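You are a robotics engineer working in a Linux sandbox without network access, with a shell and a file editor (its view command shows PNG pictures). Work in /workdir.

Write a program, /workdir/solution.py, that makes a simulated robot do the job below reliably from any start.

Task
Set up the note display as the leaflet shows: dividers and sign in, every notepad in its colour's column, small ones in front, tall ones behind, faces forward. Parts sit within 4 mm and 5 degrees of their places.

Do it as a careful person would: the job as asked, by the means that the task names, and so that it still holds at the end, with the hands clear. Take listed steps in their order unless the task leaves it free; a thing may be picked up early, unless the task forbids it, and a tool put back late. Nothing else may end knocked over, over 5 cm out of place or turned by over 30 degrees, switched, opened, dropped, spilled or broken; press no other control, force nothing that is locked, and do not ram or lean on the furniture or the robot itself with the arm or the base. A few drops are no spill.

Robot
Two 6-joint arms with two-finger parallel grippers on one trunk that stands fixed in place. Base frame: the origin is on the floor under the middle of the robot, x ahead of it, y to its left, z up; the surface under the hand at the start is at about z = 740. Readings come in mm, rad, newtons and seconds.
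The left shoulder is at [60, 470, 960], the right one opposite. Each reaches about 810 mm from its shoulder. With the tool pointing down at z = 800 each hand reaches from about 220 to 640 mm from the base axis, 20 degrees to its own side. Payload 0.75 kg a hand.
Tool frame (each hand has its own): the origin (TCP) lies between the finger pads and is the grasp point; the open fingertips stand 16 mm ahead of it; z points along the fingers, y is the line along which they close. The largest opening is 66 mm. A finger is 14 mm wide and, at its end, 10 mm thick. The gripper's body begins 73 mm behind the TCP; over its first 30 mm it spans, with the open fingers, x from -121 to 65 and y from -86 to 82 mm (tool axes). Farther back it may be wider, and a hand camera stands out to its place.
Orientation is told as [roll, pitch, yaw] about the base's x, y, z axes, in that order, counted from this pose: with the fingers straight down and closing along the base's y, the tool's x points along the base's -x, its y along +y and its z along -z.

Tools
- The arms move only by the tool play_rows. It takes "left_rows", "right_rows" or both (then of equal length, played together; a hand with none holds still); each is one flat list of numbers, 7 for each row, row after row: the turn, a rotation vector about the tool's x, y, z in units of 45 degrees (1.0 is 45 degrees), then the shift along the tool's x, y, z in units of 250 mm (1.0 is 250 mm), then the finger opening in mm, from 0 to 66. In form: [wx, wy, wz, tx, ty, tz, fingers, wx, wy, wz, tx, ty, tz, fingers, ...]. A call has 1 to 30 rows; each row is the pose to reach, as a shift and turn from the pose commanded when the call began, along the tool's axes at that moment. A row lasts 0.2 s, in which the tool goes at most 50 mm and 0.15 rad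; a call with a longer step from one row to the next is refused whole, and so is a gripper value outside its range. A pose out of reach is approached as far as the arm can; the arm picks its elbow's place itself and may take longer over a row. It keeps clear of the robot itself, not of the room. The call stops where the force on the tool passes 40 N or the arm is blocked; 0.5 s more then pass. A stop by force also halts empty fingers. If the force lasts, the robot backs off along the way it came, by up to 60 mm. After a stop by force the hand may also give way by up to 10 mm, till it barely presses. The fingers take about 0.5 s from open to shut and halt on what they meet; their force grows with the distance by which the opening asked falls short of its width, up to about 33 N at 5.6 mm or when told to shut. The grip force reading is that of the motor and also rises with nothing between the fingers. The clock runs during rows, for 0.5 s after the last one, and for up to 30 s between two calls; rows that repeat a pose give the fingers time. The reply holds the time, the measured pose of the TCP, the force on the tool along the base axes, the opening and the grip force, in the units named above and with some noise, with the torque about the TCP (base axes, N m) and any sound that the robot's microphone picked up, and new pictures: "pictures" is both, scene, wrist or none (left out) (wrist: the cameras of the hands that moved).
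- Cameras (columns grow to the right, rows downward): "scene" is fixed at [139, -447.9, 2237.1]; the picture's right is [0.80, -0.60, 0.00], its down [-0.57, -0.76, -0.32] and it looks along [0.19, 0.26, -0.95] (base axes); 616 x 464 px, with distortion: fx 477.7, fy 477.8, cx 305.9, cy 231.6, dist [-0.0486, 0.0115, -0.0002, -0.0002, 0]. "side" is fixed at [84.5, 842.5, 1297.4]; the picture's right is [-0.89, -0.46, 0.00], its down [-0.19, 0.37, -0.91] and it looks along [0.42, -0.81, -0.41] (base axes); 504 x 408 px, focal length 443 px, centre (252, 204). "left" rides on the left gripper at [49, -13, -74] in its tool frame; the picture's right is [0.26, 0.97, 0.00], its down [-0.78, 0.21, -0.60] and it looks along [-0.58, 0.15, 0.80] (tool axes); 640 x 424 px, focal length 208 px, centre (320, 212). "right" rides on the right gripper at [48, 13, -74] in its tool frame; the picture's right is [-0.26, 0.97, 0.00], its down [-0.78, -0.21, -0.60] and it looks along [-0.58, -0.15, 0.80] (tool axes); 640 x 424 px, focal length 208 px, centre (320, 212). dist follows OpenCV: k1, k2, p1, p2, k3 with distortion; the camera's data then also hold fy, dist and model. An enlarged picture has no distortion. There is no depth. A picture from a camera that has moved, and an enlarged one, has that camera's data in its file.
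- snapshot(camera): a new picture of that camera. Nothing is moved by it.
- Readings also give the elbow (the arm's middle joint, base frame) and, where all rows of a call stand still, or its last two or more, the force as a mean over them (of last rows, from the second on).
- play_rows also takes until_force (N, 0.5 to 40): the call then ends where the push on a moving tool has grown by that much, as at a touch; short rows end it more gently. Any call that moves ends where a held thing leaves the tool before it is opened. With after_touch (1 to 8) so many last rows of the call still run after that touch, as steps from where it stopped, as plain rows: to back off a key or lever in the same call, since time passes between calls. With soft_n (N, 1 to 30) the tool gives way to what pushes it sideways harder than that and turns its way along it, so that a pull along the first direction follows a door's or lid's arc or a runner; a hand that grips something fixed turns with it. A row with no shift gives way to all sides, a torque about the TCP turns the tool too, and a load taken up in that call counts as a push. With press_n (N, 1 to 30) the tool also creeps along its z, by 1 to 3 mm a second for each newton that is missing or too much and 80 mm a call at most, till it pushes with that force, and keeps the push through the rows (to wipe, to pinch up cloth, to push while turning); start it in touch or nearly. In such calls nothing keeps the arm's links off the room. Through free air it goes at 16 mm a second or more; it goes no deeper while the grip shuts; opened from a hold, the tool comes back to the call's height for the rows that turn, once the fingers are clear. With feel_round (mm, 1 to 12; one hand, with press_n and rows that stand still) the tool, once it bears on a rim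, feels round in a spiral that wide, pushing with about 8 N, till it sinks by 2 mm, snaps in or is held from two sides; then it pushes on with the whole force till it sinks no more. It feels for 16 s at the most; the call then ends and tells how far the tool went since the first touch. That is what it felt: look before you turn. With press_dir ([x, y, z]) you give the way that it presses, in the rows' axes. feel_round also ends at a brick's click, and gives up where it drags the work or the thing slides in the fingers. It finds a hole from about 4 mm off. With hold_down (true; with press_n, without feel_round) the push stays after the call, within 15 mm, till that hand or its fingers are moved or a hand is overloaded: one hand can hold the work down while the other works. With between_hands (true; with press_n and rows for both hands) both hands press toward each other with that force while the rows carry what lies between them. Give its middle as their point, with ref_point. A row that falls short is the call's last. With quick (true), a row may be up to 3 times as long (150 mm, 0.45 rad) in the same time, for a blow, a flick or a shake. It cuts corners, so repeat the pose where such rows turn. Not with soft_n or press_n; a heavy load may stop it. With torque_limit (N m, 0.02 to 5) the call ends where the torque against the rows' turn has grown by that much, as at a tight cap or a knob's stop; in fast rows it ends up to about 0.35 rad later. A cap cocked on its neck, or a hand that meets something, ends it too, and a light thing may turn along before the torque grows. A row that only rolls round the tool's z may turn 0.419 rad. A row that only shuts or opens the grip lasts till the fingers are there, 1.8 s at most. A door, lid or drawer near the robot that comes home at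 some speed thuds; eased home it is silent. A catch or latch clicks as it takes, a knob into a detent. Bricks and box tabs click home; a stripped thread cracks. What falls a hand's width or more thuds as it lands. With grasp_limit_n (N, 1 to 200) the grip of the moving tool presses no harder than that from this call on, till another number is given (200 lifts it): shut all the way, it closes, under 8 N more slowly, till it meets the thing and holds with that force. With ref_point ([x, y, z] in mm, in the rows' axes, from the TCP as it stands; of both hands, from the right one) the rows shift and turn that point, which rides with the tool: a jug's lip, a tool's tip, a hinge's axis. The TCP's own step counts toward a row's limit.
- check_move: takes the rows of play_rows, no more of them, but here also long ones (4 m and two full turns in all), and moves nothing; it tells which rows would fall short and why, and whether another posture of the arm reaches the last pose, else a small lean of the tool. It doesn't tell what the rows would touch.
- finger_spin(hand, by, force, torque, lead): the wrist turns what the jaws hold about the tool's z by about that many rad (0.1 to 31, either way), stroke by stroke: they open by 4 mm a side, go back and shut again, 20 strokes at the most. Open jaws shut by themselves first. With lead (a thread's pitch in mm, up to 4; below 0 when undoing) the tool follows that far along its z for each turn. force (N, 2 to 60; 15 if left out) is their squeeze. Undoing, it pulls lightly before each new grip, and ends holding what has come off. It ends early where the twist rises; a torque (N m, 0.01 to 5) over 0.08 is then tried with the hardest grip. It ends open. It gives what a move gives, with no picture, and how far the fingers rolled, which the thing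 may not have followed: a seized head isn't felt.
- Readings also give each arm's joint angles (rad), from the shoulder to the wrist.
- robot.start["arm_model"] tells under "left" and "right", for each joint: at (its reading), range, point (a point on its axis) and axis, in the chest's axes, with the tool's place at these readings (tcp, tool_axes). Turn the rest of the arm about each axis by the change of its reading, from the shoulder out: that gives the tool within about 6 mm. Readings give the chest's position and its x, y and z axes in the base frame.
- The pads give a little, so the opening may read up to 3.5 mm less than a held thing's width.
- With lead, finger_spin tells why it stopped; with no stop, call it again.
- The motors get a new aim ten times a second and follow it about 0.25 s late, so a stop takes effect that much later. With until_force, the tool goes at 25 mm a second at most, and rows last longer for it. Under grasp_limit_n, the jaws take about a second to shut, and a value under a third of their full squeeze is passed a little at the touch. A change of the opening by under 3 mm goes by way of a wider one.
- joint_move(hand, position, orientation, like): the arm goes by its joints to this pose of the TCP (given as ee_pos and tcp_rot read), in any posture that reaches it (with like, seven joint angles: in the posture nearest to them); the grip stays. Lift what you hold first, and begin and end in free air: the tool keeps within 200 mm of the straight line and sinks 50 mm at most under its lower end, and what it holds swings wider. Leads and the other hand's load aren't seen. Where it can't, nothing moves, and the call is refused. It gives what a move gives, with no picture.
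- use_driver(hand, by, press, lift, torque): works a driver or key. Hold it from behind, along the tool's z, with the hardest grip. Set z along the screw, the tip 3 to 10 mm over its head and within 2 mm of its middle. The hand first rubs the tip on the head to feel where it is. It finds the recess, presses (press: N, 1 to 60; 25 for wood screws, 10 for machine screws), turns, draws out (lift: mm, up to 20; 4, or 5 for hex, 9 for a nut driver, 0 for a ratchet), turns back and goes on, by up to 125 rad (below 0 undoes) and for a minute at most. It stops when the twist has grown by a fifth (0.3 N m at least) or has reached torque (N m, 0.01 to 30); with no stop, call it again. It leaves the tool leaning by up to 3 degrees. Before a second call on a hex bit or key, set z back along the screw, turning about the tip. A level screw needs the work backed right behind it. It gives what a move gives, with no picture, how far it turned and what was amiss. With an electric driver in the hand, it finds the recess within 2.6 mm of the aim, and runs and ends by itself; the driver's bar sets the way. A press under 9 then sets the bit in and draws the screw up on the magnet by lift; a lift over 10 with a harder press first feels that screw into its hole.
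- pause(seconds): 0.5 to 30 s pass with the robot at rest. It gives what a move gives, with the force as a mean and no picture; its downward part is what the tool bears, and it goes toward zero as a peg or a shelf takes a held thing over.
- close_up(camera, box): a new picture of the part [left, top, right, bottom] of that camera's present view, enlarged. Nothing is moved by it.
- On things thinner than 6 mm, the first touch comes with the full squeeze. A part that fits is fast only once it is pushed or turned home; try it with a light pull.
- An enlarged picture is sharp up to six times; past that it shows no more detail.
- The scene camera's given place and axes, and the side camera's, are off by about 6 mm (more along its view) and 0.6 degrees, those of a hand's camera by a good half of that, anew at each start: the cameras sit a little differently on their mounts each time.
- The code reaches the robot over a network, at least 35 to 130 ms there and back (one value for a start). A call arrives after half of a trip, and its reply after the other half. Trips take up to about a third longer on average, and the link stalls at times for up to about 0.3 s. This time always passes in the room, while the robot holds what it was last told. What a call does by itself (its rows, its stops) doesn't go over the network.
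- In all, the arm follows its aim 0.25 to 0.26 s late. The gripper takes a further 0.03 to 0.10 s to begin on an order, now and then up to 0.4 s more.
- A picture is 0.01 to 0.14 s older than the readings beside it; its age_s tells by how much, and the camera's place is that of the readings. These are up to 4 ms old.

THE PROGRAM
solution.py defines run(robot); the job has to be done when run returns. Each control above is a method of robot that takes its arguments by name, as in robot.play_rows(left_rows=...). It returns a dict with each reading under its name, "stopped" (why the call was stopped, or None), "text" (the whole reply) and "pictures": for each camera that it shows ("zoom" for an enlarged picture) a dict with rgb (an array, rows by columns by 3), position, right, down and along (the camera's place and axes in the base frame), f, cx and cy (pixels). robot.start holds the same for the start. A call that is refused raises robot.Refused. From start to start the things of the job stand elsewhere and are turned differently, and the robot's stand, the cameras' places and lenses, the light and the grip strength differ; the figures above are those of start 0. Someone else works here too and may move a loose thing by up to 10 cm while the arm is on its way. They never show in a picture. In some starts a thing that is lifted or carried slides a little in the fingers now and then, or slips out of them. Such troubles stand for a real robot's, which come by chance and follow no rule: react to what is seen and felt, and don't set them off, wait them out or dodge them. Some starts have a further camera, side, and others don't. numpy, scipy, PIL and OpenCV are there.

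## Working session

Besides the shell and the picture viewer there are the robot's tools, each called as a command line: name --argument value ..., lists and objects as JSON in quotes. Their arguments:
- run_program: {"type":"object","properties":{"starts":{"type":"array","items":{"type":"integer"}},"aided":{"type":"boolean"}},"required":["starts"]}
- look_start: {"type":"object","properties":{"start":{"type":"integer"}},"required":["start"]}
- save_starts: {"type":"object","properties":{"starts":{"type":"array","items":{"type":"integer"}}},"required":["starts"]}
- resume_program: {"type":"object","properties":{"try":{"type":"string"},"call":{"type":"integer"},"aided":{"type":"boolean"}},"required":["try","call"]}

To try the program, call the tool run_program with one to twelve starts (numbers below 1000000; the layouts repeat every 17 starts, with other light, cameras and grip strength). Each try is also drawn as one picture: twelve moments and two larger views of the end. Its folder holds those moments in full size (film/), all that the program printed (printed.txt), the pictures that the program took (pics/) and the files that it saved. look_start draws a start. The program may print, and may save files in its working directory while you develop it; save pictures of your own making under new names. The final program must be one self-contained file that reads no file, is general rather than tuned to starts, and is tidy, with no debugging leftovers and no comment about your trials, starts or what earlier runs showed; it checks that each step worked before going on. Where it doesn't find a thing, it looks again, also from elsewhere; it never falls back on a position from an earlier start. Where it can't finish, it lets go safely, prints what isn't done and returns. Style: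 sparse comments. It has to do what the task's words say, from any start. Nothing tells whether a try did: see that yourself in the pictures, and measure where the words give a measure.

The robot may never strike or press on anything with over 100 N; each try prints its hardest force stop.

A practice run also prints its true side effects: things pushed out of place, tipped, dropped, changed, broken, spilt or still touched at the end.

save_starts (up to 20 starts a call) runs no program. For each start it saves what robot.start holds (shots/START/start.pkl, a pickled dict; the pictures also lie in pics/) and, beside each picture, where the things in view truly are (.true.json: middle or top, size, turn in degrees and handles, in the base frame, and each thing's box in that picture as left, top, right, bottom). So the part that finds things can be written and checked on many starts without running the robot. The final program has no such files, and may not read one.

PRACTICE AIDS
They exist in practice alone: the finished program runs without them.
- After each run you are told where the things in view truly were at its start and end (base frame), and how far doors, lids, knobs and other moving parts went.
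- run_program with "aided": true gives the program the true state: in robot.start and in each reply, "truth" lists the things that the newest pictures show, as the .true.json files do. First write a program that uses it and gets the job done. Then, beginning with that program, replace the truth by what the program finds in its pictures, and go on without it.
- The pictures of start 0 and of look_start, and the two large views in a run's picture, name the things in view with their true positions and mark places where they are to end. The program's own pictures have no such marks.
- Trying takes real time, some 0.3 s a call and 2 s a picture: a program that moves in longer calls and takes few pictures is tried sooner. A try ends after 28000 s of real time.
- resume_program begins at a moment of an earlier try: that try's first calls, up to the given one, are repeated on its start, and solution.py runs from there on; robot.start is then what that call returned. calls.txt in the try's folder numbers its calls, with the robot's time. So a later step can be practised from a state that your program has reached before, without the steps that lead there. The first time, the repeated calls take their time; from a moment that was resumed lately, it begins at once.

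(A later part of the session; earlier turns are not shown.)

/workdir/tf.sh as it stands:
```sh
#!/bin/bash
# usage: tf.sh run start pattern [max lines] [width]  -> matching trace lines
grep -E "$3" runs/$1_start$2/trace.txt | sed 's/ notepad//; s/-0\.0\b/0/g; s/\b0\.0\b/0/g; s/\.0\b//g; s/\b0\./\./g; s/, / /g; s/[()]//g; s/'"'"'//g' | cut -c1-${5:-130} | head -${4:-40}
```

```bash
cd /workdir && cat src/b_model.py src/f_world.py src/t_base.py src/t_exp.py src/y_dev.py
```

```text
# ---------------------------------------------------------------- the things
# A part's frame: origin in the middle of its lower edge, x through it (its face looks along -x), z up.

TABLE = 740.
PITCH = 88.1
TIP = 17.4
ROWS = {'tall': (29.8, 50.), 'square': (-10.2, 30.), 'small': (-50.2, 10.)}
# The top of the paper, and x and z of the header card's lower and upper edge.
BLOCKS = {'tall': 101.6, 'square': 76.7, 'small': 51.7}
HEADERS = {'tall': ((5.1, 103.8), (5.1, 132.1)), 'square': ((1, 79), (2.6, 100.2)), 'small': ((1, 54.1), (2.6, 75.3))}
# The heights above its place at which a part's lower edge meets the first and the last rim on its way down.
MOUTHS = {'tall': (70, 19), 'square': (70, 19), 'small': (60, 19.3), 'divider': (83.4, 21.5), 'sign': (17.3, 17.3)}
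COLOURS = ('yellow', 'blue', 'green', 'pink')


def display_shape():
    inner, outer = 173.2, 179.4
    solids = [box((-76, -69.7), (-outer, outer), (0, 31.7), 'case'), box((68, 74.3), (-outer, outer), (0, 172.1), 'case'),
              box((-69.7, 68), (-inner, inner), (0, 10.2), 'floor'), box((79.9, 85), (-106.8, 106.8), (144.2, 172.1), 'case'),
              box((-76.3, -76), (-inner, inner), (5, 28.7), 'label', False)]
    wall = ((-69.7, 0), (-69.7, 39.5), (20.4, 91.4), (68, 107), (68, 0))
    for k in (-1, 1):
        solids.append(Solid([(x, k * y, z) for x, z in wall for y in (inner, outer)], 'case'))
        solids.append(box((74.3, 79.9), (k * 101, k * 106.8), (144.2, 172.1), 'case'))
    for c in range(4):
        y = (inner - c * PITCH, inner - c * PITCH - 82.1)
        for x, h in (((-69.7, -56.8), 29.3), ((-43.7, -16.8), 49.1), ((-3.7, 23.2), 69), ((36.3, 68), 93.6)):
            solids.append(box(x, y, (10.2, h), 'case'))
        solids += [box((-16.8, -3.7), y, (10.2, 29.8), 'floor'), box((23.2, 36.3), y, (10.2, 49.9), 'floor')]
    return Shape(solids)


def pad_shape(kind):
    return Shape([box((-4.55, 4.55), (-38, 38), (1, BLOCKS[kind]), 'paper'),
                  Solid([(x + d, y, z) for x, z in HEADERS[kind] for d in (-.2, .2) for y in (-39.7, 39.7)], 'white'),
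                  box((4.55, 4.6), (-38, 38), (.2 * BLOCKS[kind], BLOCKS[kind]), 'white', False)])


def finger_shape(k):
    blade = [(x, k * y, 16) for x in (-5, 5) for y in (-.1, 1.7)] + [(x, k * y, -36) for x in (-23, 16) for y in (5, 27)]
    root = [(x, k * y, z) for z, xs, ys in ((-34, (-25, 20), (3.5, 26)), (-45, (-31, 27), (4, 29)), (-74, (-31, 28), (6, 29)))
            for x in xs for y in ys]
    return Shape([Solid(blade, 'finger'), Solid(root, 'mask', False)])


SHAPES = {kind: pad_shape(kind) for kind in ROWS}
SHAPES.update({
    'display': display_shape(),
    'divider': Shape([Solid([(x, y, z) for x in (-2.4, 2.4) for y, z in
                             ((-68.2, 0), (-68.2, 45.1), (11.1, 104.1), (67.6, 116.7), (67.6, 0))], 'white')]),
    'sign': Shape([box((-2, 2), (-99.6, 99.6), (0, 84.2), 'white'), box((-2.1, -2), (-99.6, 99.6), (0, 84.2), 'print', False)]),
    'pad rack': Shape([box((-117.9, 122.2), (-47.9, 47.9), (0, 23.3), 'rack')]
                      + [box((x - 7, x + 7), (-41.6, 41.6), (22.3, 23.35), 'hole') for x in range(-100, 101, 40)]),
    'divider rack': Shape([box((-42.9, 42.9), (-76, 79), (0, 21), 'rack')]),
    'sign rack': Shape([box((-24.9, 24.9), (-109.9, 109.9), (0, 19.3), 'rack')]),
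})

# What a finger touches with is thicker at the tip than what the camera sees of it.
REACHING = {k: Shape(finger_shape(k).solids + [box((-7, 7), (0, 9.3 * k), (-2, TIP), 'mask')]) for k in (-1, 1)}
STAND = Shape([box((-200, 205), (-600, 600), (700, 850), 'mask')], 40.)
LINK = Shape([box((-38, 38), (-38, 38), (-20, 320), 'mask', False)], 8.)

# The table top, the wall and the leaflet, in the display's frame.
ROOM = [Shape([solid], 40.) for solid in (
    box((-225, 450), (-540, 900), (-30, 0), 'wood'), box((-600, 450), (-600, -545), (0, 700), 'mask'),
    Solid([(x, y, z) for x, z in ((130, 0), (280, 330), (320, 0)) for y in (170, 740)], 'mask'))]


def hand_shape(side):
    """The gripper's body in the tool frame: rail, motor, wrist, the large block with its bracket and the camera."""
    return Shape([box(x, y, z, 'mask', False) for x, y, z in (
        ((-22, 17), (-77, 77), (-99, -74)), ((-39, 28), (-40, 40), (-130, -92)), ((-35, 35), (-32, 32), (-225, -130)),
        ((-122, -69), (-27, 27), (-135, -85)), ((-69, -39), (-22, 22), (-125, -92)),
        ((37, 63), (side * 13 - 10, side * 13 + 10), (-87, -61)))])


# ---------------------------------------------------------------- the table and what stands on it

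class Part(Node):
    def __init__(self, kind, rack, x):
        super().__init__(shift(x, 0, 6), rack, SHAPES[kind])
        self.kind, self.rack, self.home, self.goal = kind, rack, self.T, None
        self.middle, plate = (self.shape.lo + self.shape.hi) / 2, self.shape.solids[0].points
        self.centre, self.half = plate.mean(0), plate[:, 0].max()
        self.missing, self.doubtful, self.tries, self.missed, self.trouble = False, False, 0, [], 'it is not in its place'

    def near(self, T, degrees, mm):
        """Whether the part's turn and its middle are so near to those of this pose."""
        M = inv(T) @ self.world()
        return norm(rotvec(M)) < degrees * DEG and norm(apply(M, self.middle) - self.middle) < mm

    def lying(self):
        return self.parent is None and bool(abs(self.T[2, 0]) > .8)

    def slots(self):
        return self.rack.T @ self.home, self.goal.world()

    def seated(self):
        return self.goal is not None and self.parent is self.goal and not self.doubtful and self.near(self.goal.world(), 3.5, 3.6)

    def lodge(self):
        """Ties the part, as it lies, to its rack, to its place or to neither."""
        home, goal = self.slots()
        self.attach(self.rack if self.near(home, 3, 3) else self.goal if self.near(goal, 12, 20) else None)

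    def __str__(self):
        return f'{self.colour} {self.kind} notepad' if self.kind in ROWS else self.kind


def corners(xs, ys, zs):
    return np.array(list(itertools.product(xs, ys, zs)), float)


def match_colours(samples):
    """The order of the four colours that suits these four samples best, whatever the colour of the light."""
    seen = np.log(np.array(samples, float) + 5) @ CHROMA
    meant = np.log([PAINT[c] for c in COLOURS]) @ CHROMA
    seen, meant = seen - seen.mean(0), meant - meant.mean(0)
    rated = sorted((-(seen * meant[list(p)]).sum() / (norm(seen) * norm(meant) + 1e-9), p) for p in itertools.permutations(range(4)))
    return [COLOURS[i] for i in rated[0][1]], -rated[0][0]


class World:
    def __init__(self, robot):
        self.robot = robot
        self.arms = self.left, self.right = Arm(robot, 'left'), Arm(robot, 'right')
        self.display = Node(np.eye(4), None, SHAPES['display'])
        self.racks, self.parts = [], []
        pads = [(kind, x) for kind, x in zip(np.repeat(['small', 'square', 'tall'], 2), range(-100, 101, 40))]
        for name, content in (('pad rack', pads), ('pad rack', pads), ('divider rack', [('divider', x) for x in (-30, 0, 30)]),
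                              ('sign rack', [('sign', 0)])):
            self.racks.append(Node(np.eye(4), None, SHAPES[name]))
            self.parts += [Part(str(kind), self.racks[-1], x) for kind, x in content]
        self.room = [Node(np.eye(4), self.display, shape) for shape in ROOM] + [Node(np.eye(4), None, STAND)]
        self.scene, self.first_clues = Node(np.eye(4)), []

    def other(self, arm):
        return self.left if arm is self.right else self.right

    def things(self):
        return [self.display] + self.racks + [part for part in self.parts if not part.missing]

    def group(self, root):
        return [node for node in self.things() if node.under(root)]

    def bodies(self):
        return self.things() + self.left.bodies + self.right.bodies

    def park_pose(self, arm):
        return shift(130, -200 * arm.side, 1100) @ turn(z=60 * arm.side) @ pose(DOWN)

    def scene_view(self):
        picture = self.robot.snapshot(camera='scene')['pictures']['scene']
        if not self.scene.T[:3, 3].any():
            self.scene.T = camera_pose(picture)
        return View(picture, self.scene)

    def find(self, wide, root, view, xs, ys, yaws):
        """Finds a thing in a view; failing that, in new pictures of the patches around."""
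        bodies = self.group(root)
        score, best = comb(view, root, bodies, xs, ys, yaws), root.T
        for dx, dy in ((0, 0), (0, 1), (0, -1), (-1, 0), (1, 0)):
            if score > .6:
                break
            at = np.add(xs, dx * 130), np.add(ys, dy * 130)
            again = close_view(self.robot, 'scene', wide, corners(at[0] + [-110, 110], at[1] + [-110, 110], (TABLE, TABLE + 120)))
            rating = comb(again, root, bodies, *at, yaws, count=8)
            if rating > score + .03:
                score, best, view = rating, root.T, again
        root.T = best
        if score < .42:
            raise Trouble('a rack or the display was not found')
        return view

    def survey(self):
        for arm in self.arms:
            arm.jump(self.park_pose(arm))
        wide = self.scene_view()

        def patch(xs, ys):
            return close_view(self.robot, 'scene', wide, corners(xs, ys, (TABLE, TABLE + 120)))

        views = [self.find(wide, self.display, patch((320, 660), (-400, 120)), (380, 600), (-260, 20), range(-9, 10, 3))]
        x, y = self.display.T[:2, 3]
        left, right = patch((x - 210, x + 150), (y + 170, y + 500)), patch((x - 210, x + 180), (y - 530, y - 170))
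        for rack, view, xs, ys, yaws in zip(self.racks, (left, right, right, left),
                                            ((-160, 60), (-160, 60), (-190, 150), (-160, 80)),
                                            ((220, 320), (-320, -220), (-490, -320), (320, 490)),
                                            (range(-12, 13, 3), range(-12, 13, 3), range(-142, -37, 4), range(45, 136, 3))):
            views.append(self.find(wide, rack, view, np.add(xs, x), np.add(ys, y), yaws))
        self.name_colours(views[1:3])
        for root in [self.display] + self.racks:
            eye, p = self.scene.T[:3, 3], root.T[:3, 3]
            root.T = shift(*(p + (p - eye) * (TABLE - p[2]) / (p[2] - eye[2]))) @ turn(z=rotvec(root.T)[2] / DEG)
        free = [(self.scene, spread(.7, (7, 7, 12)))] + [(root, spread((0, 0, 3), (20, 20, 0))) for root in [self.display] + self.racks]
        fit = Fit(list(dict.fromkeys(views)), self.things(), free).refine((5, 4, 3), 7.)
        self.first_clues = [Clues(view, self.bodies() + self.room) for view in self.table_views()]
        trace('survey', fit.score, [round(fit.share(self.group(r)), 2) for r in [self.display] + self.racks], self.display.T[:3, 3], fit.d[:6], [p.colour for p in self.parts[:12]])  # dev

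    def table_views(self):
        wide = self.scene_view()
        return [close_view(self.robot, 'scene', wide, apply(self.display.T, corners((-260, 170), (y - 210, y + 210), (0, 100))))
                for y in (-360, 0, 380)]

    def follow_rack(self, rack):
        """Finds a rack anew if it has been moved."""
        wide, T, bodies = self.scene_view(), rack.T, self.group(rack)
        view = close_view(self.robot, 'scene', wide, T[:3, 3] + corners((-220, 220), (-220, 220), (0, 120)))
        stayed = Fit([view], bodies, [(rack, spread((0, 0, 1), (3, 3, 0)))]).refine((4, 3)).score
        yaw = rotvec(T)[2] / DEG
        if stayed > .6 or comb(view, rack, bodies, *(T[:2, 3:4] + [-115, 115]), yaw + np.arange(-45, 46, 3)) < max(.5, stayed + .12):
            rack.T = T
        else:
            rack.T = shift(*rack.T[:2, 3], TABLE) @ turn(z=rotvec(rack.T)[2] / DEG)
            Fit([view], bodies, [(rack, spread((0, 0, 2), (6, 6, 0)))]).refine((5, 3))
        trace('rack', stayed, deg(inv(T) @ rack.T))  # dev

    def review(self, views, parts):
        """Refits the parts that may have been knocked. One that isn't seen in its place is left in doubt."""
        for part in parts:
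            T, bodies = part.T, self.things()
            if sum(len(Marks(view, bodies, 5., [part]).px) for view in views) < 40:
                continue
            stayed = Fit(views, bodies, [(part, spread(.6, .8))], [part]).refine((4, 3)).score
            part.T, knocked = T, 0.
            if stayed < .62:
                knocked = Fit(views, bodies, [(part, spread((2, 7, 2), 2, (0, 0, 12)))], [part]).search().score
                if knocked > max(.6, stayed + .2):
                    part.lodge()
                else:
                    part.T, part.doubtful = T, stayed < .35
            trace('  review', part, stayed, knocked, deg(inv(T) @ part.T) if part.parent else 'astray', part.doubtful)  # dev

    def locate(self, outline, clues, point, last):
        """Puts a missing part in the pose about this point that suits the clues best, and rates it."""
        part, found = outline.part, []
        starts = [T for T in part.slots() if norm(apply(T, part.middle) - point) < 90] + outline.poses(clues, self.things(), point)
        for part.T in starts:
            fit = Fit([clue.view for clue in clues], self.things() + [part], [(part, spread(3, 3, part.middle))], [part]).search()
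            found.append((fit.score + outline.cover(clues) + .2 * any(part.near(T, 3, 3) for T in part.slots()), len(found), part.T))
        rating, i, part.T = max(found)
        if part.kind == 'sign' and part.T[:3, 2] @ last[:3, 2] + part.T[:3, 1] @ last[:3, 1] < 0:
            part.T = part.T @ shift(*part.middle) @ turn(x=180) @ shift(*-part.middle)
        trace('  locate', part, [round(f[0], 2) for f in found], deg(part.T), [overlay('locate', c.view, self.things() + [part], [part]) for c in clues])  # dev
        return rating

    def assign(self, columns):
        """Gives each part its place and lists them in the leaflet's order."""
        order = []
        dividers = sorted((p for p in self.parts if p.kind == 'divider'), key=lambda p: -p.world()[1, 3])
        for part, y in zip(dividers, (PITCH, 0, -PITCH)):
            part.goal = Node(shift(-.6, y, 10.2) @ turn(z=-90), self.display)
            order.append(part)
        for kind, (x, z) in ROWS.items():
            for k, colour in enumerate(columns):
                part = next(p for p in self.parts if (p.kind, p.colour) == (kind, colour))
                part.goal = Node(shift(x, (1.5 - k) * PITCH - .3 * np.sign(1.5 - k) * (k in (0, 3)), z), self.display)
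                order.append(part)
        self.parts[-1].goal = Node(shift(77.3, 0, 154.8), self.display)
        return order + self.parts[-1:]

    def name_colours(self, views):
        for kind in ROWS:
            pads, samples = [p for p in self.parts if p.kind == kind], []
            for pad in pads:
                view, top = views[self.racks.index(pad.rack)], BLOCKS[kind]
                spots = np.vstack([corners((-3, -1), range(-32, 33, 4), [top]), corners([-4.7], range(-32, 33, 8), range(25, int(top), 5))])
                px = view.pixel(apply(pad.world(), spots))
                depth, body, solid, normal = cast(self.scene.T[:3, 3], view.rays(px), self.group(pad.rack))
                rgb = view.colours(px[(body == self.group(pad.rack).index(pad)) & (solid == 0)] if (solid == 0).sum() > 9 else px)
                samples.append(np.median(rgb[np.argsort(-rgb.max(1))[:max(8, len(rgb) // 2)]], 0))
            colours, rating = match_colours(samples)
            trace('colours', kind, colours, rating)  # dev
            for pad, colour in zip(pads, colours):
                pad.colour = colour

    def calibrate(self, arm):
        """Finds from the fingers in its pictures how the hand's camera sits on its mount."""
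        doubt = spread(.6, 4.)
        for opening in (66, 24):
            if arm.grip != opening:
                arm.squeeze(opening)
            view = arm.view()
            fit = Fit([view], arm.bodies, [(arm.camera, doubt)]).search()
            fit.views = [view, arm.view(apply(arm.tool.T, corners((-15, 15), (-opening / 2 - 18, opening / 2 + 18), (-20, 22))))]
            doubt = fit.refine((3, 3)).spread_of(arm.camera) * 1.5
            trace('mount', arm.hand, fit.score, deg(arm.camera.T), overlay('mount', fit.views[1], arm.bodies))  # dev
        for opening in (0, 8, 0, 8, 0):
            arm.squeeze(opening)
            arm.empty_force += arm.force / 3 * (opening == 0)
            trace('empty', arm.force, arm.opening)  # dev

    def align(self, arm, fixed, close):
        """Takes a hand's pictures and fits its pose to the things that stand still, if need be within a wider spread."""
        views, T, doubt, found = [arm.view()], arm.tool.T, arm.doubt(), []
        for L in (doubt, widened(doubt, spread(1.5, 5)), widened(doubt, spread(3, 10))):
            arm.tool.T = T
            fit = Fit(views[:1], self.bodies(), [(arm.tool, L)], fixed)
            fit.search() if found or norm(L[:3]) > 2 * DEG else fit.refine((7, 4), 7.)
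            if close is not None:
                fit.views = views = views[:1] + (views[1:] or [arm.view(close())])
                fit.refine((5, 3), 7.)
            found.append((fit.score - .04 * len(found), len(found), fit))
            if fit.score > .66:
                break
        if len(found) > 1: trace('  wider', arm.hand, [round(f[2].score, 2) for f in found])  # dev
        arm.tool.T = T
        return max(found)[2]

    def look(self, arms, part=None, doubt=None, close=None, starts=()):
        """Fits the hands' true poses, the racks and, within its spread of doubt about these starts, one part to new pictures."""
        before, state = [arm.tool.T for arm in arms], state_of(self)  # dev
        fixed = [node for node in self.things() if node is not part and not any(node is arm.held for arm in self.arms)]
        hands, bodies = [self.align(arm, fixed, close) for arm in arms], self.bodies()
        views, loose = [view for fit in hands for view in fit.views], [(part, doubt)] if part else []
        frames = [fit.free[0] for fit in hands] + [(rack, spread((0, 0, .3), (.8, .8, 0))) for rack in self.racks]
        d = np.concatenate([fit.d for fit in hands] + [np.zeros(3 * len(self.racks))])
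        scenery = Fit(views, bodies, frames, fixed)
        scenery.set(d)
        if part:
            own = best_fit(views, bodies, part, doubt, list(starts) or [part.T])
            d, part.T = np.r_[d, own.d], own.rest[0]
        scenery.set(scenery.d * 0)
        fit = Fit(views, bodies, frames + loose, self.things())
        fit.set(d)
        fit.refine((3,))
        fit.good = all(fit.share(fixed, arm.camera) > .48 for arm in arms)
        for arm, T in zip(arms, before):  # dev
            trace('  look', arm.hand, fit.share(fixed, arm.camera), deg(inv(T) @ arm.tool.T), [(round(fit.share([n], arm.camera), 2), deg(inv(fit.rest[-1]) @ n.T).round(1).tolist(), truth_error(n)) for n, L in loose], overlay(arm.hand, hands[arms.index(arm)].views[-1], self.bodies(), self.things()))  # dev
        remember(self, views, state, fit.free)  # dev
        if fit.good:
            for arm in arms:
                arm.learn(fit.spread_of(arm.tool))
        else:
            fit.set(fit.d * 0)
        return fit

    def still_view(self, arm, points):
        """A close view of these points whose camera has been fitted to it, as a list that is empty if that failed."""
        fit = self.look([arm], close=lambda: points)
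        return [fit.views[1].freeze(self.arms)] if fit.good else []

    def read_labels(self, arm):
        """The colours of the columns, from the labels on the display's front."""
        D = self.display.T
        view = arm.view(apply(D, corners([-76], (-180, 180), (0, 32))))
        samples = []
        for k in range(4):
            px = view.pixel(apply(D, corners([-76.3], np.arange(-34, 35, 2) + (1.5 - k) * PITCH, range(8, 27, 2))))
            rgb = view.colours(px)
            samples.append(np.median(rgb[np.argsort(-rgb.max(1))[:len(rgb) * 2 // 3]], 0))
        trace('labels', *match_colours(samples), overlay('labels', view, self.bodies(), self.things()))  # dev
        return match_colours(samples)


def begin(robot):
    robot = Spy(robot)
    job = Job(robot); world = job.world
    world.survey()
    for arm in world.arms:
        world.calibrate(arm)
    for arm in world.arms:
        job.view_display(arm, (-76, -40 * arm.side, 17))
        job.rest(arm)
    return job, world, world.assign(COLOURS)


def fell(job, part, xy, lean, yaws=range(-180, 180, 15), height=2):
    """Takes a part from its rack and lets it fall over at this place (display frame). lean > 0: face up."""
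    world = job.world
    grasps = [g for arm in world.arms for g in usual_grasps(arm, part)]
    options = []
    for g in sorted(grasps, key=lambda g: g.cost):
        c = job.planner.picking(g, part)
        if c > 4: continue
        for yaw in yaws:
            W = turn(z=yaw) @ turn(y=lean)
            mid = apply(turn(z=yaw) @ turn(y=90 * np.sign(lean)), part.middle)
            W = shift(*(world.display.T[:2, 3] + xy - mid[:2]), TABLE + 5 + height) @ W
            if g.arm.joints.stretch(W @ g.T) < 585:
                k = c + job.planner.cost(g, part, W, 50, 50)
                if k < 6: options.append((k + job.planner.strain(g, W, 50) + list(yaws).index(yaw) * .01, len(options), g, W))
        if options and min(options)[0] < 1.5: break
    c, i, g, W = min(options)
    job.pick(part, g); arm = g.arm
    job.travel(arm, raised(W @ inv(part.T), 50)); arm.line(W @ inv(part.T), step=10)
    part.attach(None); arm.held = None
    arm.squeeze(50); arm.line(arm.tool.T @ shift(z=-35), raised(arm.tool.T @ shift(z=-35), 40))
    trace('FELLED', part, c, deg(W))
    job.seek(part, part.T)


def which(robot):
    table = {0: (347.9, 66.2, 341.2, -242.1), 3: (350.9, 45.2, 308.7, -173.4), 6: (344.2, 81.5, 314.0, -164.5), 8: (345.5, 80.0, 309.0, -173.7),
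             11: (285.9, 49.4, 356.3, -219.4), 14: (284.0, 59.3, 302.3, -185.9), 1: (289.4, 23.0, 414.3, -296.5), 9: (335.4, 114.0, 293.9, -197.8)}
    v = np.r_[robot.start['left_ee_pos'][:2], robot.start['right_ee_pos'][:2]]
    return min(table, key=lambda k: norm(v - table[k]))


def run(robot):
    global TRIES
    TRIES = 2
    case = which(robot)
    job, world, order = begin(robot)
    P = world.parts
    cases = {0: [(P[2], (-150, 20), 45)],
             3: [(P[4], (-150, 20), -45)]}[case]
    try:
        for part, xy, lean in cases:
            fell(job, part, xy, lean)
            job.do(part)
            print(part, part.seated(), part.tries)
    except Trouble as t:
        print('TROUBLE', t)
    dump()


import time, pickle, os, re
np.set_printoptions(suppress=True, linewidth=200)
T00 = time.process_time()
LOGF = open('trace.txt', 'w') if os.path.basename(os.getcwd()) != 'workdir' else None
def trace(*a):
    a = [str(x).replace("np.float64", "") if isinstance(x, list) else x for x in a]
    print(file=LOGF, flush=True, *[np.round(x, 1).tolist() if isinstance(x, np.ndarray) else round(float(x), 2) if isinstance(x, (float, np.floating)) else x for x in a])
def deg(T):
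    return untwist(T) * np.repeat([1 / DEG, 1], 3)
SHOT = [0]
def overlay(tag, view, bodies, only=None, sc=1.5):
    im = (255 * (np.clip(view.image[:, :, ::-1], 0, 255) / 255) ** .7).astype(np.uint8); im = cv2.resize(im, None, fx=sc, fy=sc, interpolation=cv2.INTER_CUBIC)
    m = Marks(view, bodies, 5, only)
    if len(m.px):
        o, w = m.edges(3); ok = ((np.abs(o) < 1.2) & (w > .1)).any(1)
        for p, k in zip(m.px, ok): cv2.circle(im, tuple(int(v) for v in np.round(((p + .5) * sc - .5) * 16)), 14, (0, 255, 0) if k else (0, 0, 255), -1, cv2.LINE_AA, 4)
    SHOT[0] += 1; os.makedirs('ov', exist_ok=True); cv2.putText(im, '%d %s' % (SHOT[0], tag), (5, 18), 0, .6, (0, 255, 255), 1, cv2.LINE_AA)
    cv2.imwrite('ov/%03d.jpg' % SHOT[0], im)
    return SHOT[0]
MOVES = []
TRUTH = {}
class Spy:
    def __init__(self, robot): self._r = robot; TRUTH['n'] = 0
    def __getattr__(self, name):
        f = getattr(self._r, name)
        if name in ('start', 'Refused'): return f
        def call(**k):
            r = f(**k); TRUTH['n'] += 1
            if name in ('snapshot', 'close_up'): TRUTH['pics'] = TRUTH.get('pics', 0) + 1
            if r.get('truth'):
                t = r['truth']; t = t['things'] if isinstance(t, dict) else t
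                if name == 'snapshot' and k.get('camera') == 'scene' or 'pictures' in r and r['pictures']: TRUTH.setdefault('log', []).append(t)
            return r
        return call
def truth_error(node):
    if 'log' not in TRUTH or not hasattr(node, 'kind'): return ''
    c = apply(node.world(), [{'tall': .1, 'square': 0, 'small': 0}.get(node.kind, 0), 0, {'tall': 66.2, 'square': 50.3, 'small': 37.7, 'divider': 59, 'sign': 42.3}[node.kind]])
    D = node.goal.parent.T
    c = c - D[:3, 3] + [round((D[0, 3] - 25) / 50) * 50 + 25, round((D[1, 3] + 90) / 50) * 50 - 90, 740]
    for t in TRUTH['log'][:-5:-1]:
        d = [c - x['centre'] for x in t if node.kind in x['name']]
        if d and min(map(norm, d)) < 25: return 'T' + str(min(d, key=norm).round(1).tolist())
    return 'T?'
def dump():
    pickle.dump(MOVES, open('moves.pkl', 'wb')); pickle.dump(STATES, open('states.pkl', 'wb'))
STATES = []
def all_nodes(w):
    return [w.scene, w.display] + w.racks + w.parts + [p.goal for p in w.parts] + [n for a in w.arms for n in a.bodies + [a.camera]]
def state_of(w):
    N = all_nodes(w)
    return [None if n is None else (n.T.copy(), None if n.parent is None else N.index(n.parent), n.colour) for n in N]
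def remember(w, views, before, free=()):
    N = all_nodes(w)
    STATES.append(dict(shot=SHOT[0], call=TRUTH.get('n'), views=[(v.n, N.index(v.camera)) for v in views], before=before, after=state_of(w),
                       free=[(N.index(n), L) for n, L in free], truth=TRUTH.get('log', [])[-len(views):], held=[a.held and N.index(a.held) for a in w.arms]))
def describe(g):
    z = g.T[:3, 2]
    return '|%s tilt %d lean %d roll %d th %.1f at %s' % (g.arm.hand[0], round(np.arctan2(z[1], -z[2]) / DEG), round(np.arcsin(z[0]) / DEG), np.sign(g.T[0, 1]), g.thick, apply(g.T, (0, 0, 16)).round().astype(int).tolist())
def true_of(part):
    if 'log' not in TRUTH: return ''
    c = apply(part.world(), part.middle)
    t = min((x for x in TRUTH['log'][-1] if part.kind in x['name']), key=lambda x: norm(c - x['centre']), default=None)
    return t and (t['centre'], t['yaw'], t['tilt'])
```

```bash
cd /workdir && cat src/e_arm.py; ./tf.sh 031 0 'step|STANDING|SHOVED|TROUBLE|FELLED|FOUND' 40 200
```

```text
class Trouble(Exception):
    pass


class Lost(Trouble):
    pass


class Regression:
    """A Gaussian process over an arm's postures: a linear part, and one that holds only near a posture."""

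    def __init__(self, length, most):
        self.length, self.most, self.seen, self.factor = length, most, [], None

    def near(self, a, b):
        d = norm((a[:, None] - b) * [1, 1, 1, .5, .5, .3], axis=2) / self.length
        return (1 + d) * np.exp(-d)

    def add(self, q, linear, local, value, noise):
        self.seen.append((q, linear, local, value, noise))
        if len(self.seen) > self.most:
            Q = np.array([s[0] for s in self.seen])
            del self.seen[np.triu(self.near(Q, Q), 1)[:self.most // 2].sum(1).argmax()]
        qs, linear, local, values, noises = zip(*self.seen)
        self.Q, self.linear, self.local, self.n = np.array(qs), np.vstack(linear), np.vstack(local), len(value)
        K = np.kron(self.near(self.Q, self.Q), np.ones((self.n, self.n))) * (self.local @ self.local.T)
        self.factor = cho_factor(K + self.linear @ self.linear.T + block_diag(*noises))
        self.weights = cho_solve(self.factor, np.concatenate(values))

    def link(self, q, linear, local):
        return linear @ self.linear.T + np.repeat(self.near(q[None], self.Q), self.n) * (local @ self.local.T)

    def mean(self, q, linear, local):
        return self.link(q, linear, local) @ self.weights if self.seen else np.zeros(len(linear))

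    def doubt(self, q, linear, local):
        K = linear @ linear.T + local @ local.T
        if self.seen:
            link = self.link(q, linear, local)
            K = K - link @ cho_solve(self.factor, link.T)
        return K


class Arm:
    """One arm. It learns how far its true pose is from its readings, and how far each joint trails its command."""

    def __init__(self, robot, hand):
        self.robot, self.hand, self.joints = robot, hand, Joints(robot.start, hand)
        self.side = self.joints.side
        self.tool = Node(np.eye(4), None, hand_shape(self.side))
        self.fingers = [Node(np.eye(4), self.tool, finger_shape(k)) for k in (-1, 1)]
        self.links = [Node(np.eye(4), None, LINK) for _ in range(2)]
        self.bodies = [self.tool] + self.fingers + self.links
        self.camera = Node(inv(tool_pose(robot.start, hand)) @ camera_pose(robot.start['pictures'][hand]), self.tool)
        self.error = Regression(.25, 70)
        self.lags = [Regression(.2, 40) for _ in range(6)]
        self.grip, self.held, self.command, self.way, self.stopped = 66., None, None, np.ones(6), None
        self.empty_force, self.least_force, self.retreat = 0., 0., None
        self.update(robot.start)

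    def update(self, reply):
        self.read, self.q = tool_pose(reply, self.hand), np.array(reply[self.hand + '_joint angles'])[JOINTS]
        self.opening, self.force = reply[self.hand + '_opening'], reply[self.hand + '_finger_force']
        self.tool.T = moved(self.read, self.error.mean(*self.error_terms(self.q)))
        for k, finger in zip((-1, 1), self.fingers):
            finger.T = shift(y=k * self.opening / 2)
        for link, T in zip(self.links, self.joints.links(self.q)):
            link.T = T

    def error_terms(self, q):
        T, J = self.joints.forward(q)
        base = np.eye(6)
        base[3:, :3] = np.cross(T[:3, 3] - [450, 0, TABLE], np.eye(3))
        own = np.kron(np.eye(2), T[:3, :3])
        return (q, np.c_[J * .035, base * np.repeat([.008, 8], 3), own * np.repeat([.01, 2.5], 3)],
                np.c_[J * .002, np.diag(np.repeat([.007, 1.5], 3))])

    def doubt(self):
        """The spread of the tool's true pose, in its own axes."""
        own = np.kron(np.eye(2), self.tool.T[:3, :3])
        K = own.T @ self.error.doubt(*self.error_terms(self.q)) @ own
        return np.linalg.cholesky(2 * K + np.diag(np.repeat([.006, 1.], 3)) ** 2)

    def learn(self, L):
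        """Takes the tool's present pose, with this spread, as seen."""
        L = np.kron(np.eye(2), self.tool.T[:3, :3]) @ L
        self.error.add(*self.error_terms(self.q), gap(self.read, self.tool.T), L @ L.T + np.diag(np.repeat([.001, .15], 3)) ** 2)

    def lag_terms(self, q, way):
        T, J = self.joints.forward(q)
        load = (J[5] + np.cross(J[:3].T, T[:3, :3] @ self.joints.wrist * .7)[:, 2]) / 500
        usual = -way * FRICTION - SAG * load * np.where(way * load > 0, 1, [1, .07, -.2, 1, 1, 1])
        return usual, [(q, np.array([[1, w, g, w * g]]) * s, np.array([[1, w]]) * .6 * s)
                       for w, g, s in zip(way, load, [.001, .004, .003, .002, .002, .002])]

    def lag(self, q, way):
        usual, terms = self.lag_terms(q, way)
        return usual + [r.mean(*t)[0] for r, t in zip(self.lags, terms)]

    def lag_now(self):
        J = self.joints.forward(self.q)[1] * WEIGHTS[:, None]
        return np.linalg.solve(J.T @ J + 4 * np.eye(6), J.T @ (gap(self.command, self.read) * WEIGHTS))

    def posture(self, T, q=None):
        """The joint angles at which the tool truly has this pose."""
        q = self.joints.solve(T, self.q if q is None else q)
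        for _ in range(2):
            q = self.joints.solve(moved(T, -self.error.mean(*self.error_terms(q))), q)
        return q

    def best_posture(self, T):
        """A posture for this pose, wherever the arm is now, or None if it is out of reach."""
        q = self.posture(T, self.joints.guess(moved(T, -self.error.mean(*self.error_terms(self.joints.guess(T))))))
        return q if norm(gap(self.true_pose(self.joints.limited(q)), T) * WEIGHTS) < 1 else None

    def ghost(self, T, opening):
        tool = Node(T, None, self.tool.shape)
        return [tool] + [Node(shift(y=k * opening / 2), tool, REACHING[k]) for k in (-1, 1)]

    def ghost_at(self, q):
        """The whole arm, with what it holds, in this posture."""
        hand = self.ghost(self.true_pose(q), self.opening if self.held else self.grip)
        held = [Node(self.held.T, hand[0], self.held.shape)] if self.held else []
        return hand + held + [Node(T, None, LINK) for T in self.joints.links(q)]

    def true_pose(self, q):
        return moved(self.joints.forward(q)[0], self.error.mean(*self.error_terms(q)))

    def jump(self, T, q=None):
        """Goes by the joints through free air, to the posture nearest to this one; afterwards the command is known."""
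        angles = Rotation.from_matrix(T[:3, :3] @ DOWN).as_euler('xyz')
        like = {} if q is None else {'like': np.insert(q, 2, 0).tolist()}
        try:
            reply = self.robot.joint_move(hand=self.hand, position=T[:3, 3].tolist(), orientation=angles.tolist(), **like)
        except self.robot.Refused as refusal:
            trace('REFUSED', refusal)  # dev
            return False
        return self.arrive(reply, T)

    def arrive(self, reply, command):
        self.update(reply)
        self.stopped, self.command = reply['stopped'], self.read if reply['stopped'] else command
        if self.stopped: trace('STOPPED', self.hand, reply['stopped'][:90])  # dev
        if self.held and self.opening < 2 and self.force < self.least_force:
            self.least_force = -np.inf
            raise Trouble(f'the {self.held} slipped in the fingers')
        return not self.stopped

    def commands(self, postures, free):
        """The poses to command so that the joints pass through these postures in spite of their friction."""
        here = self.joints.solve(self.read, self.q)
        lag, turned_at, last, out = self.lag_now(), here.copy(), here, []
        total = np.abs(np.diff([here] + list(postures), axis=0)).sum(0)
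        for q in postures:
            going = free & (total > .001) & (np.abs(q - last) > 1e-5)
            way = np.where(going, np.sign(q - last), self.way)
            turned_at = np.where(way != self.way, last, turned_at)
            lag, last, self.way = np.where(going, self.lag(q, way), lag), q, way
            T, J = self.joints.forward(q)
            out.append(moved(T, -J @ lag))
        return out, going, turned_at

    def play(self, poses, **options):
        path = []
        for T in poses:
            last = path[-1] if path else self.command
            step = untwist(inv(last) @ T)
            n = int(max(norm(step[:3]) / .14, norm(step[3:]) / 47)) + 1
            path += [blend(last, T, (i + 1) / n) for i in range(n)]
        while path:
            part, path = path[:30], path[30:]
            rows = [np.r_[untwist(inv(self.command) @ T) / np.repeat([np.pi / 4, 250], 3), self.grip] for T in part]
            reply = self.robot.play_rows(**{self.hand + '_rows': np.ravel(rows).tolist()}, **options)
            if not self.arrive(reply, part[-1]):
                return False
            if 'out of reach' in reply['text'] or norm(gap(self.command, self.read) * WEIGHTS) > 50:
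                # A row that falls short ends the call, and leaves the command unknown.
                trace('SHORT', self.hand, gap(self.command, self.read) * WEIGHTS, self.q, [l[:150] for l in reply['text'].split('\n') if not re.match(r'(left|right)[_ ](ee|tcp|ft|open|fing|joint|elb)|chest|clock', l)])  # dev
                self.command = self.read
                self.jump(self.read, self.q)
                return False
        return True

    def follow(self, postures, touching=False, free=True):
        poses, going, turned_at = self.commands(postures, free)
        if not self.play(poses):
            return False
        MOVES.append((self.hand, touching, self.q, turned_at, postures[-1], self.joints.solve(self.read, self.q), going, self.way, self.lag_now(), self.lag_terms(self.q, self.way)[0], len(postures)))  # dev
        usual, terms = self.lag_terms(self.q, self.way)
        if not touching and np.abs(self.lag_now() - usual).max() < .03:
            now = self.joints.solve(self.read, self.q)
            for j, miss in enumerate(self.lag_now() - usual):
                went, asked = ((q - turned_at)[j] * self.way[j] for q in (now, postures[-1]))
                if went > .002 or (asked > .002 and going[j]):
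                    stuck = 0 if went > .002 else .002 * self.way[j]
                    self.lags[j].add(*terms[j], [miss - stuck], np.eye(1) * (1.2 * SCATTER[j]) ** 2)
        return True

    def travel(self, postures):
        """Follows postures through free air. Where the wrist is nearly straight, rows may take it the wrong way round."""
        for straight, run in itertools.groupby(postures, lambda q: abs(q[4]) < .2):
            run = list(run)
            if not (all(self.jump(self.commands([q], True)[0][0], q) for q in run[::-3][::-1]) if straight else self.follow(run)):
                return False
        return True

    def line(self, *goals, step=20., touching=False):
        """Takes the tool along straight lines through these true poses."""
        postures, last, q = [], self.tool.T, self.q
        for T in goals:
            d = untwist(inv(last) @ T)
            n = int(max(norm(d[:3]) * 300, norm(d[3:])) / step) + 1
            for i in range(n):
                q = self.posture(blend(last, T, (i + 1) / n), q)
                postures.append(q)
            last = T
        return self.follow(postures, touching)

    def swing(self, *stops, step=30.):
        """The postures that take the joints evenly through these."""
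        stops = np.array((self.q,) + stops)
        places = [self.joints.forward(q)[0] for q in stops]
        lengths = [max(norm(d[:3]) * 300, norm(d[3:]), 1) for d in map(gap, places, places[1:])]
        along = np.cumsum([0] + list(np.maximum(lengths, np.abs(np.diff(stops, axis=0)).max(1) * 300)))
        s = np.linspace(0, 1, int(along[-1] / step) + 4)[1:]
        s = along[-1] * (.5 * s + .5 * s * s * (3 - 2 * s))
        return np.array([np.interp(s, along, angles) for angles in stops.T]).T

    def measure(self, T, point, within, degrees):
        """The way to this pose and the joints' effect on it, at a point of the tool and in units of the tolerance."""
        W = np.eye(6)
        W[3:, :3] = np.cross(self.tool.T[:3, :3] @ point, np.eye(3))
        W /= np.r_[np.broadcast_to(degrees, 3) * DEG, within][:, None]
        return W @ gap(self.tool.T, T), W @ self.joints.forward(self.q)[1]

    def nudge(self, T, point=(0, 0, 0), within=(1, 1, 1), degrees=1., touching=False):
        """A short move by those joints that help more than their friction harms."""
        miss, J = self.measure(T, point, within, degrees)
        options = []
        for used in list(itertools.product((0, 1), repeat=6))[1:]:
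            dq = np.linalg.lstsq(J * used, miss, rcond=None)[0]
            scatter = used * np.where(np.sign(dq) == self.way, SCATTER, 1.6 * SCATTER)
            options.append((norm(J @ dq - miss) ** 2 + norm(J * scatter) ** 2, tuple(dq), used))
        cost, dq, used = min(options)
        s = np.linspace(0, 1, int(norm(gap(self.tool.T, T)[3:]) / 5) + 2)[1:, None]
        return self.follow(self.joints.solve(self.read, self.q) + s * dq, touching, np.array(used, bool))

    def settle(self, T, point=(0, 0, 0), within=(1, 1, 1), degrees=1., tries=4, touching=False):
        """Corrects the pose till that point of the tool is within so many mm (base axes); gives the miss in these units."""
        for k in range(tries + 1):
            miss = np.abs(self.measure(T, point, within, degrees)[0]).max()
            if miss < 1 or k == tries:
                trace('  settled', k, self.measure(T, point, (1, 1, 1), 1)[0])  # dev
                return miss
            if not self.nudge(T, point, within, degrees, touching):
                return np.inf

    def squeeze(self, opening, **options):
        self.grip = float(min(opening, 66))
        return self.play([self.command] * 2, **options)

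    def shut_on(self, thick):
        """Shuts the fingers and tells whether they met something so thick. A card shows only in the motor's force."""
        self.squeeze(0)
        self.least_force = min(.9 * self.force, 1.12 * self.empty_force)
        return abs(self.opening - thick) < 1.8 + thick / 15 and self.force > 1.03 * self.empty_force

    def withdraw(self, step=8.):
        """Goes back the way the hand came, out of a slot or off a part."""
        if self.retreat is not None:
            if self.held is None and self.grip == 0:
                self.squeeze(self.opening + 12)
            self.line(self.retreat, step=step, touching=step < 10)
            self.retreat = None

    def view(self, points=None):
        """A picture of the hand's camera; with points, a close one of them."""
        if points is None:
            reply = self.robot.snapshot(camera=self.hand)
            self.wide = View(reply['pictures'][self.hand], self.camera)
            return self.wide
        return close_view(self.robot, self.hand, self.wide, points)
FELLED green square .76 [-29.4 38.3 70.9 370.3 -110.8 747]
FOUND green square 1.79 astray [-57.5 76.1 58.2 367.5 -114.5 746.1] T[-1.6 .9 1.2]
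STANDING green square 4.05 [-15.3 .1 -.5 1.2 -44.6 10.7] right right [452.5 -116 779.7]
  step [-.3 -.2 .4 1.3 .8 -3.2] 27 [374 -74 745] -15 90
  step [-.3 -.1 0 1.9 2.4 -3.7] 28 [376 -74 745] -15 90
  step [-.4 -.1 -.1 1.6 2.9 -4] 29 [382 -73 745] -14 90
  step [-.5 -.3 -.3 2 3.1 -4.3] 30 [383 -73 745] -14 90
  step [-.3 -.2 -.1 1.4 3.6 -4.4] 31 [389 -73 745] -13 90
  step [-.3 -.3 -.3 1.6 3.6 -4.6] 32 [395 -73 745] -12 90
SHOVED .87 [11.7 0 .3 -1.3 21.3 2.2] [395 -73 745] -12 90
STANDING green square 1.08 [-11.7 0 -.3 1.2 -21.1 3.5] None right [452.5 -114.6 779.7]
  step [-.5 -.5 -.3 -4 -.5 2.3] 36 [410 -70 745] 0 90
  step [-.6 -.4 -.4 -3.3 -.2 2.5] 37 [409 -70 748] 0 90
  step [.3 .6 -.2 2.6 -2 -3] 38 [409 -70 745] 0 90
  step [.3 .3 -.1 1.6 -3 -3] 39 [409 -70 745] 0 90
  step [.5 .3 0 1.2 -2.4 -1.5] 40 [409 -70 745] 0 90
  step [.3 .6 0 2.5 -1.8 -3] 41 [409 -70 745] 0 90
  step [0 -.2 -.1 -.2 -.2 1.1] 42 [409 -70 745] 0 90
  step [0 .1 -.2 1.1 .5 1.2] 43 [409 -70 745] 0 90
  step [0 .1 -.2 -.5 .2 1.8] 44 [409 -70 745] 0 90
  step [0 .1 .1 -.3 .3 1.2] 45 [409 -70 745] 0 90
  step [.1 0 .1 -1 0 1.5] 46 [409 -70 745] 0 90
SHOVED .52 [-.3 -.5 -58.8 28.7 -29.1 2.4] [409 -70 745] 0 90
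TROUBLE the green square did not go where it was pushed [.1 65.6 .1 66] [423.7 -112.1 750.6] call 149
FOUND green square 1.76 astray [-68.8 69.6 69.6 416.8 -111.8 745.3] T[-.4 .4 .5]
STANDING green square 1.13 [0 .2 -.4 .8 3.5 0] None right [452.5 -111.9 779.7]
  step [-.2 -.2 -.2 -3.5 .4 .9] 63 [410 -70 745] 0 90
  step [-.5 -.5 -.1 -2.7 -.4 2.7] 64 [409 -70 747] 0 90
  step [-.2 0 -.1 1.1 1 -.8] 65 [409 -70 745] 0 90
  step [0 .1 -.1 1.3 -1.4 -1.4] 66 [409 -70 745] 0 90
  step [0 .1 -.3 1 -1.4 -1.4] 67 [409 -70 745] 0 90
  step [.2 .2 -.2 .6 -1.9 -1.7] 68 [409 -70 745] 0 90
  step [-.1 -.1 -.2 -.9 .1 1.1] 69 [409 -70 745] 0 90
  step [0 0 -.2 -.8 -.4 .8] 70 [409 -70 745] 0 90
  step [0 0 .1 -.8 -.2 1.5] 71 [409 -70 745] 0 90
  step [0 0 0 -1.1 -.4 1.3] 72 [409 -70 745] 0 90
  step [.1 0 -.1 -.8 -.1 .6] 73 [409 -70 745] 0 90
SHOVED .5 [.8 1.4 -59.2 26.7 -25.6 .2] [409 -70 745] 0 90
TROUBLE the green square did not go where it was pushed [.1 65.6 0 65.4] [425.8 -111.6 754.1] call 204
```

```bash
cd /workdir && nproc && free -g | head -2 && cat ev.sh tr.sh tf.sh && ls runs | tail -5 && du -sh runs && df -h /workdir | tail -1 && ls runs/*022* | head -30
```

```text
2
               total        used        free      shared  buff/cache   available
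Mem:               3           0           3           0           0           3
#!/bin/bash
# usage: ev.sh run  -> events of each try
for d in runs/$1_start*; do echo "== $d $(grep -c BLOCKED $d/trace.txt) blocked ($(grep BLOCKED $d/trace.txt | awk '{print $2 $3}' | sort | uniq -c | awk '{printf "%s:%s ",$2,$1}')) $(grep clock $d/trace.txt | tail -1) min review $(awk '/^CHECK/{c=1} c' $d/trace.txt | grep review | grep -oE ' 0\.[0-9]+ [0-9.]+ [[a]' | sort | head -1)"; grep -E '^(TROUBLE|FOUND|MISSED|STOPPED|rack)' $d/trace.txt | sed 's/ notepad//; s/-0\.0\b/0/g; s/\.0\b//g; s/, / /g; s/[()]//g' | cut -c1-130 | head -${2:-12}; done
#!/bin/bash
# usage: tr.sh run start [tail lines]
tail -n ${3:-30} runs/$1_start$2/trace.txt | sed 's/ flip False//g; s/ notepad//; s/-0\.0\b/0/g; s/\b0\.0\b/0/g; s/\.0\b//g; s/\b0\./\./g; s/, / /g; s/[()]//g; s/'"'"'//g' | cut -c1-${4:-170}
#!/bin/bash
# usage: tf.sh run start pattern [max lines] [width]  -> matching trace lines
grep -E "$3" runs/$1_start$2/trace.txt | sed 's/ notepad//; s/-0\.0\b/0/g; s/\b0\.0\b/0/g; s/\.0\b//g; s/\b0\./\./g; s/, / /g; s/[()]//g; s/'"'"'//g' | cut -c1-${5:-130} | head -${4:-40}
029_start0
029_start3
030_start0
031_start0
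031_start3
3.3G	runs
/dev/vda        252G  4.7G   77G   6% /
runs/022_start26:
calls.txt
film
film.png
moves.pkl
ov
pics
printed.txt
solution.py
states.pkl
trace.txt

runs/022_start27:
calls.txt
film
film.png
ov
pics
printed.txt
solution.py
trace.txt

runs/022_start28:
calls.txt
film
film.png
moves.pkl
ov
pics
printed.txt
```

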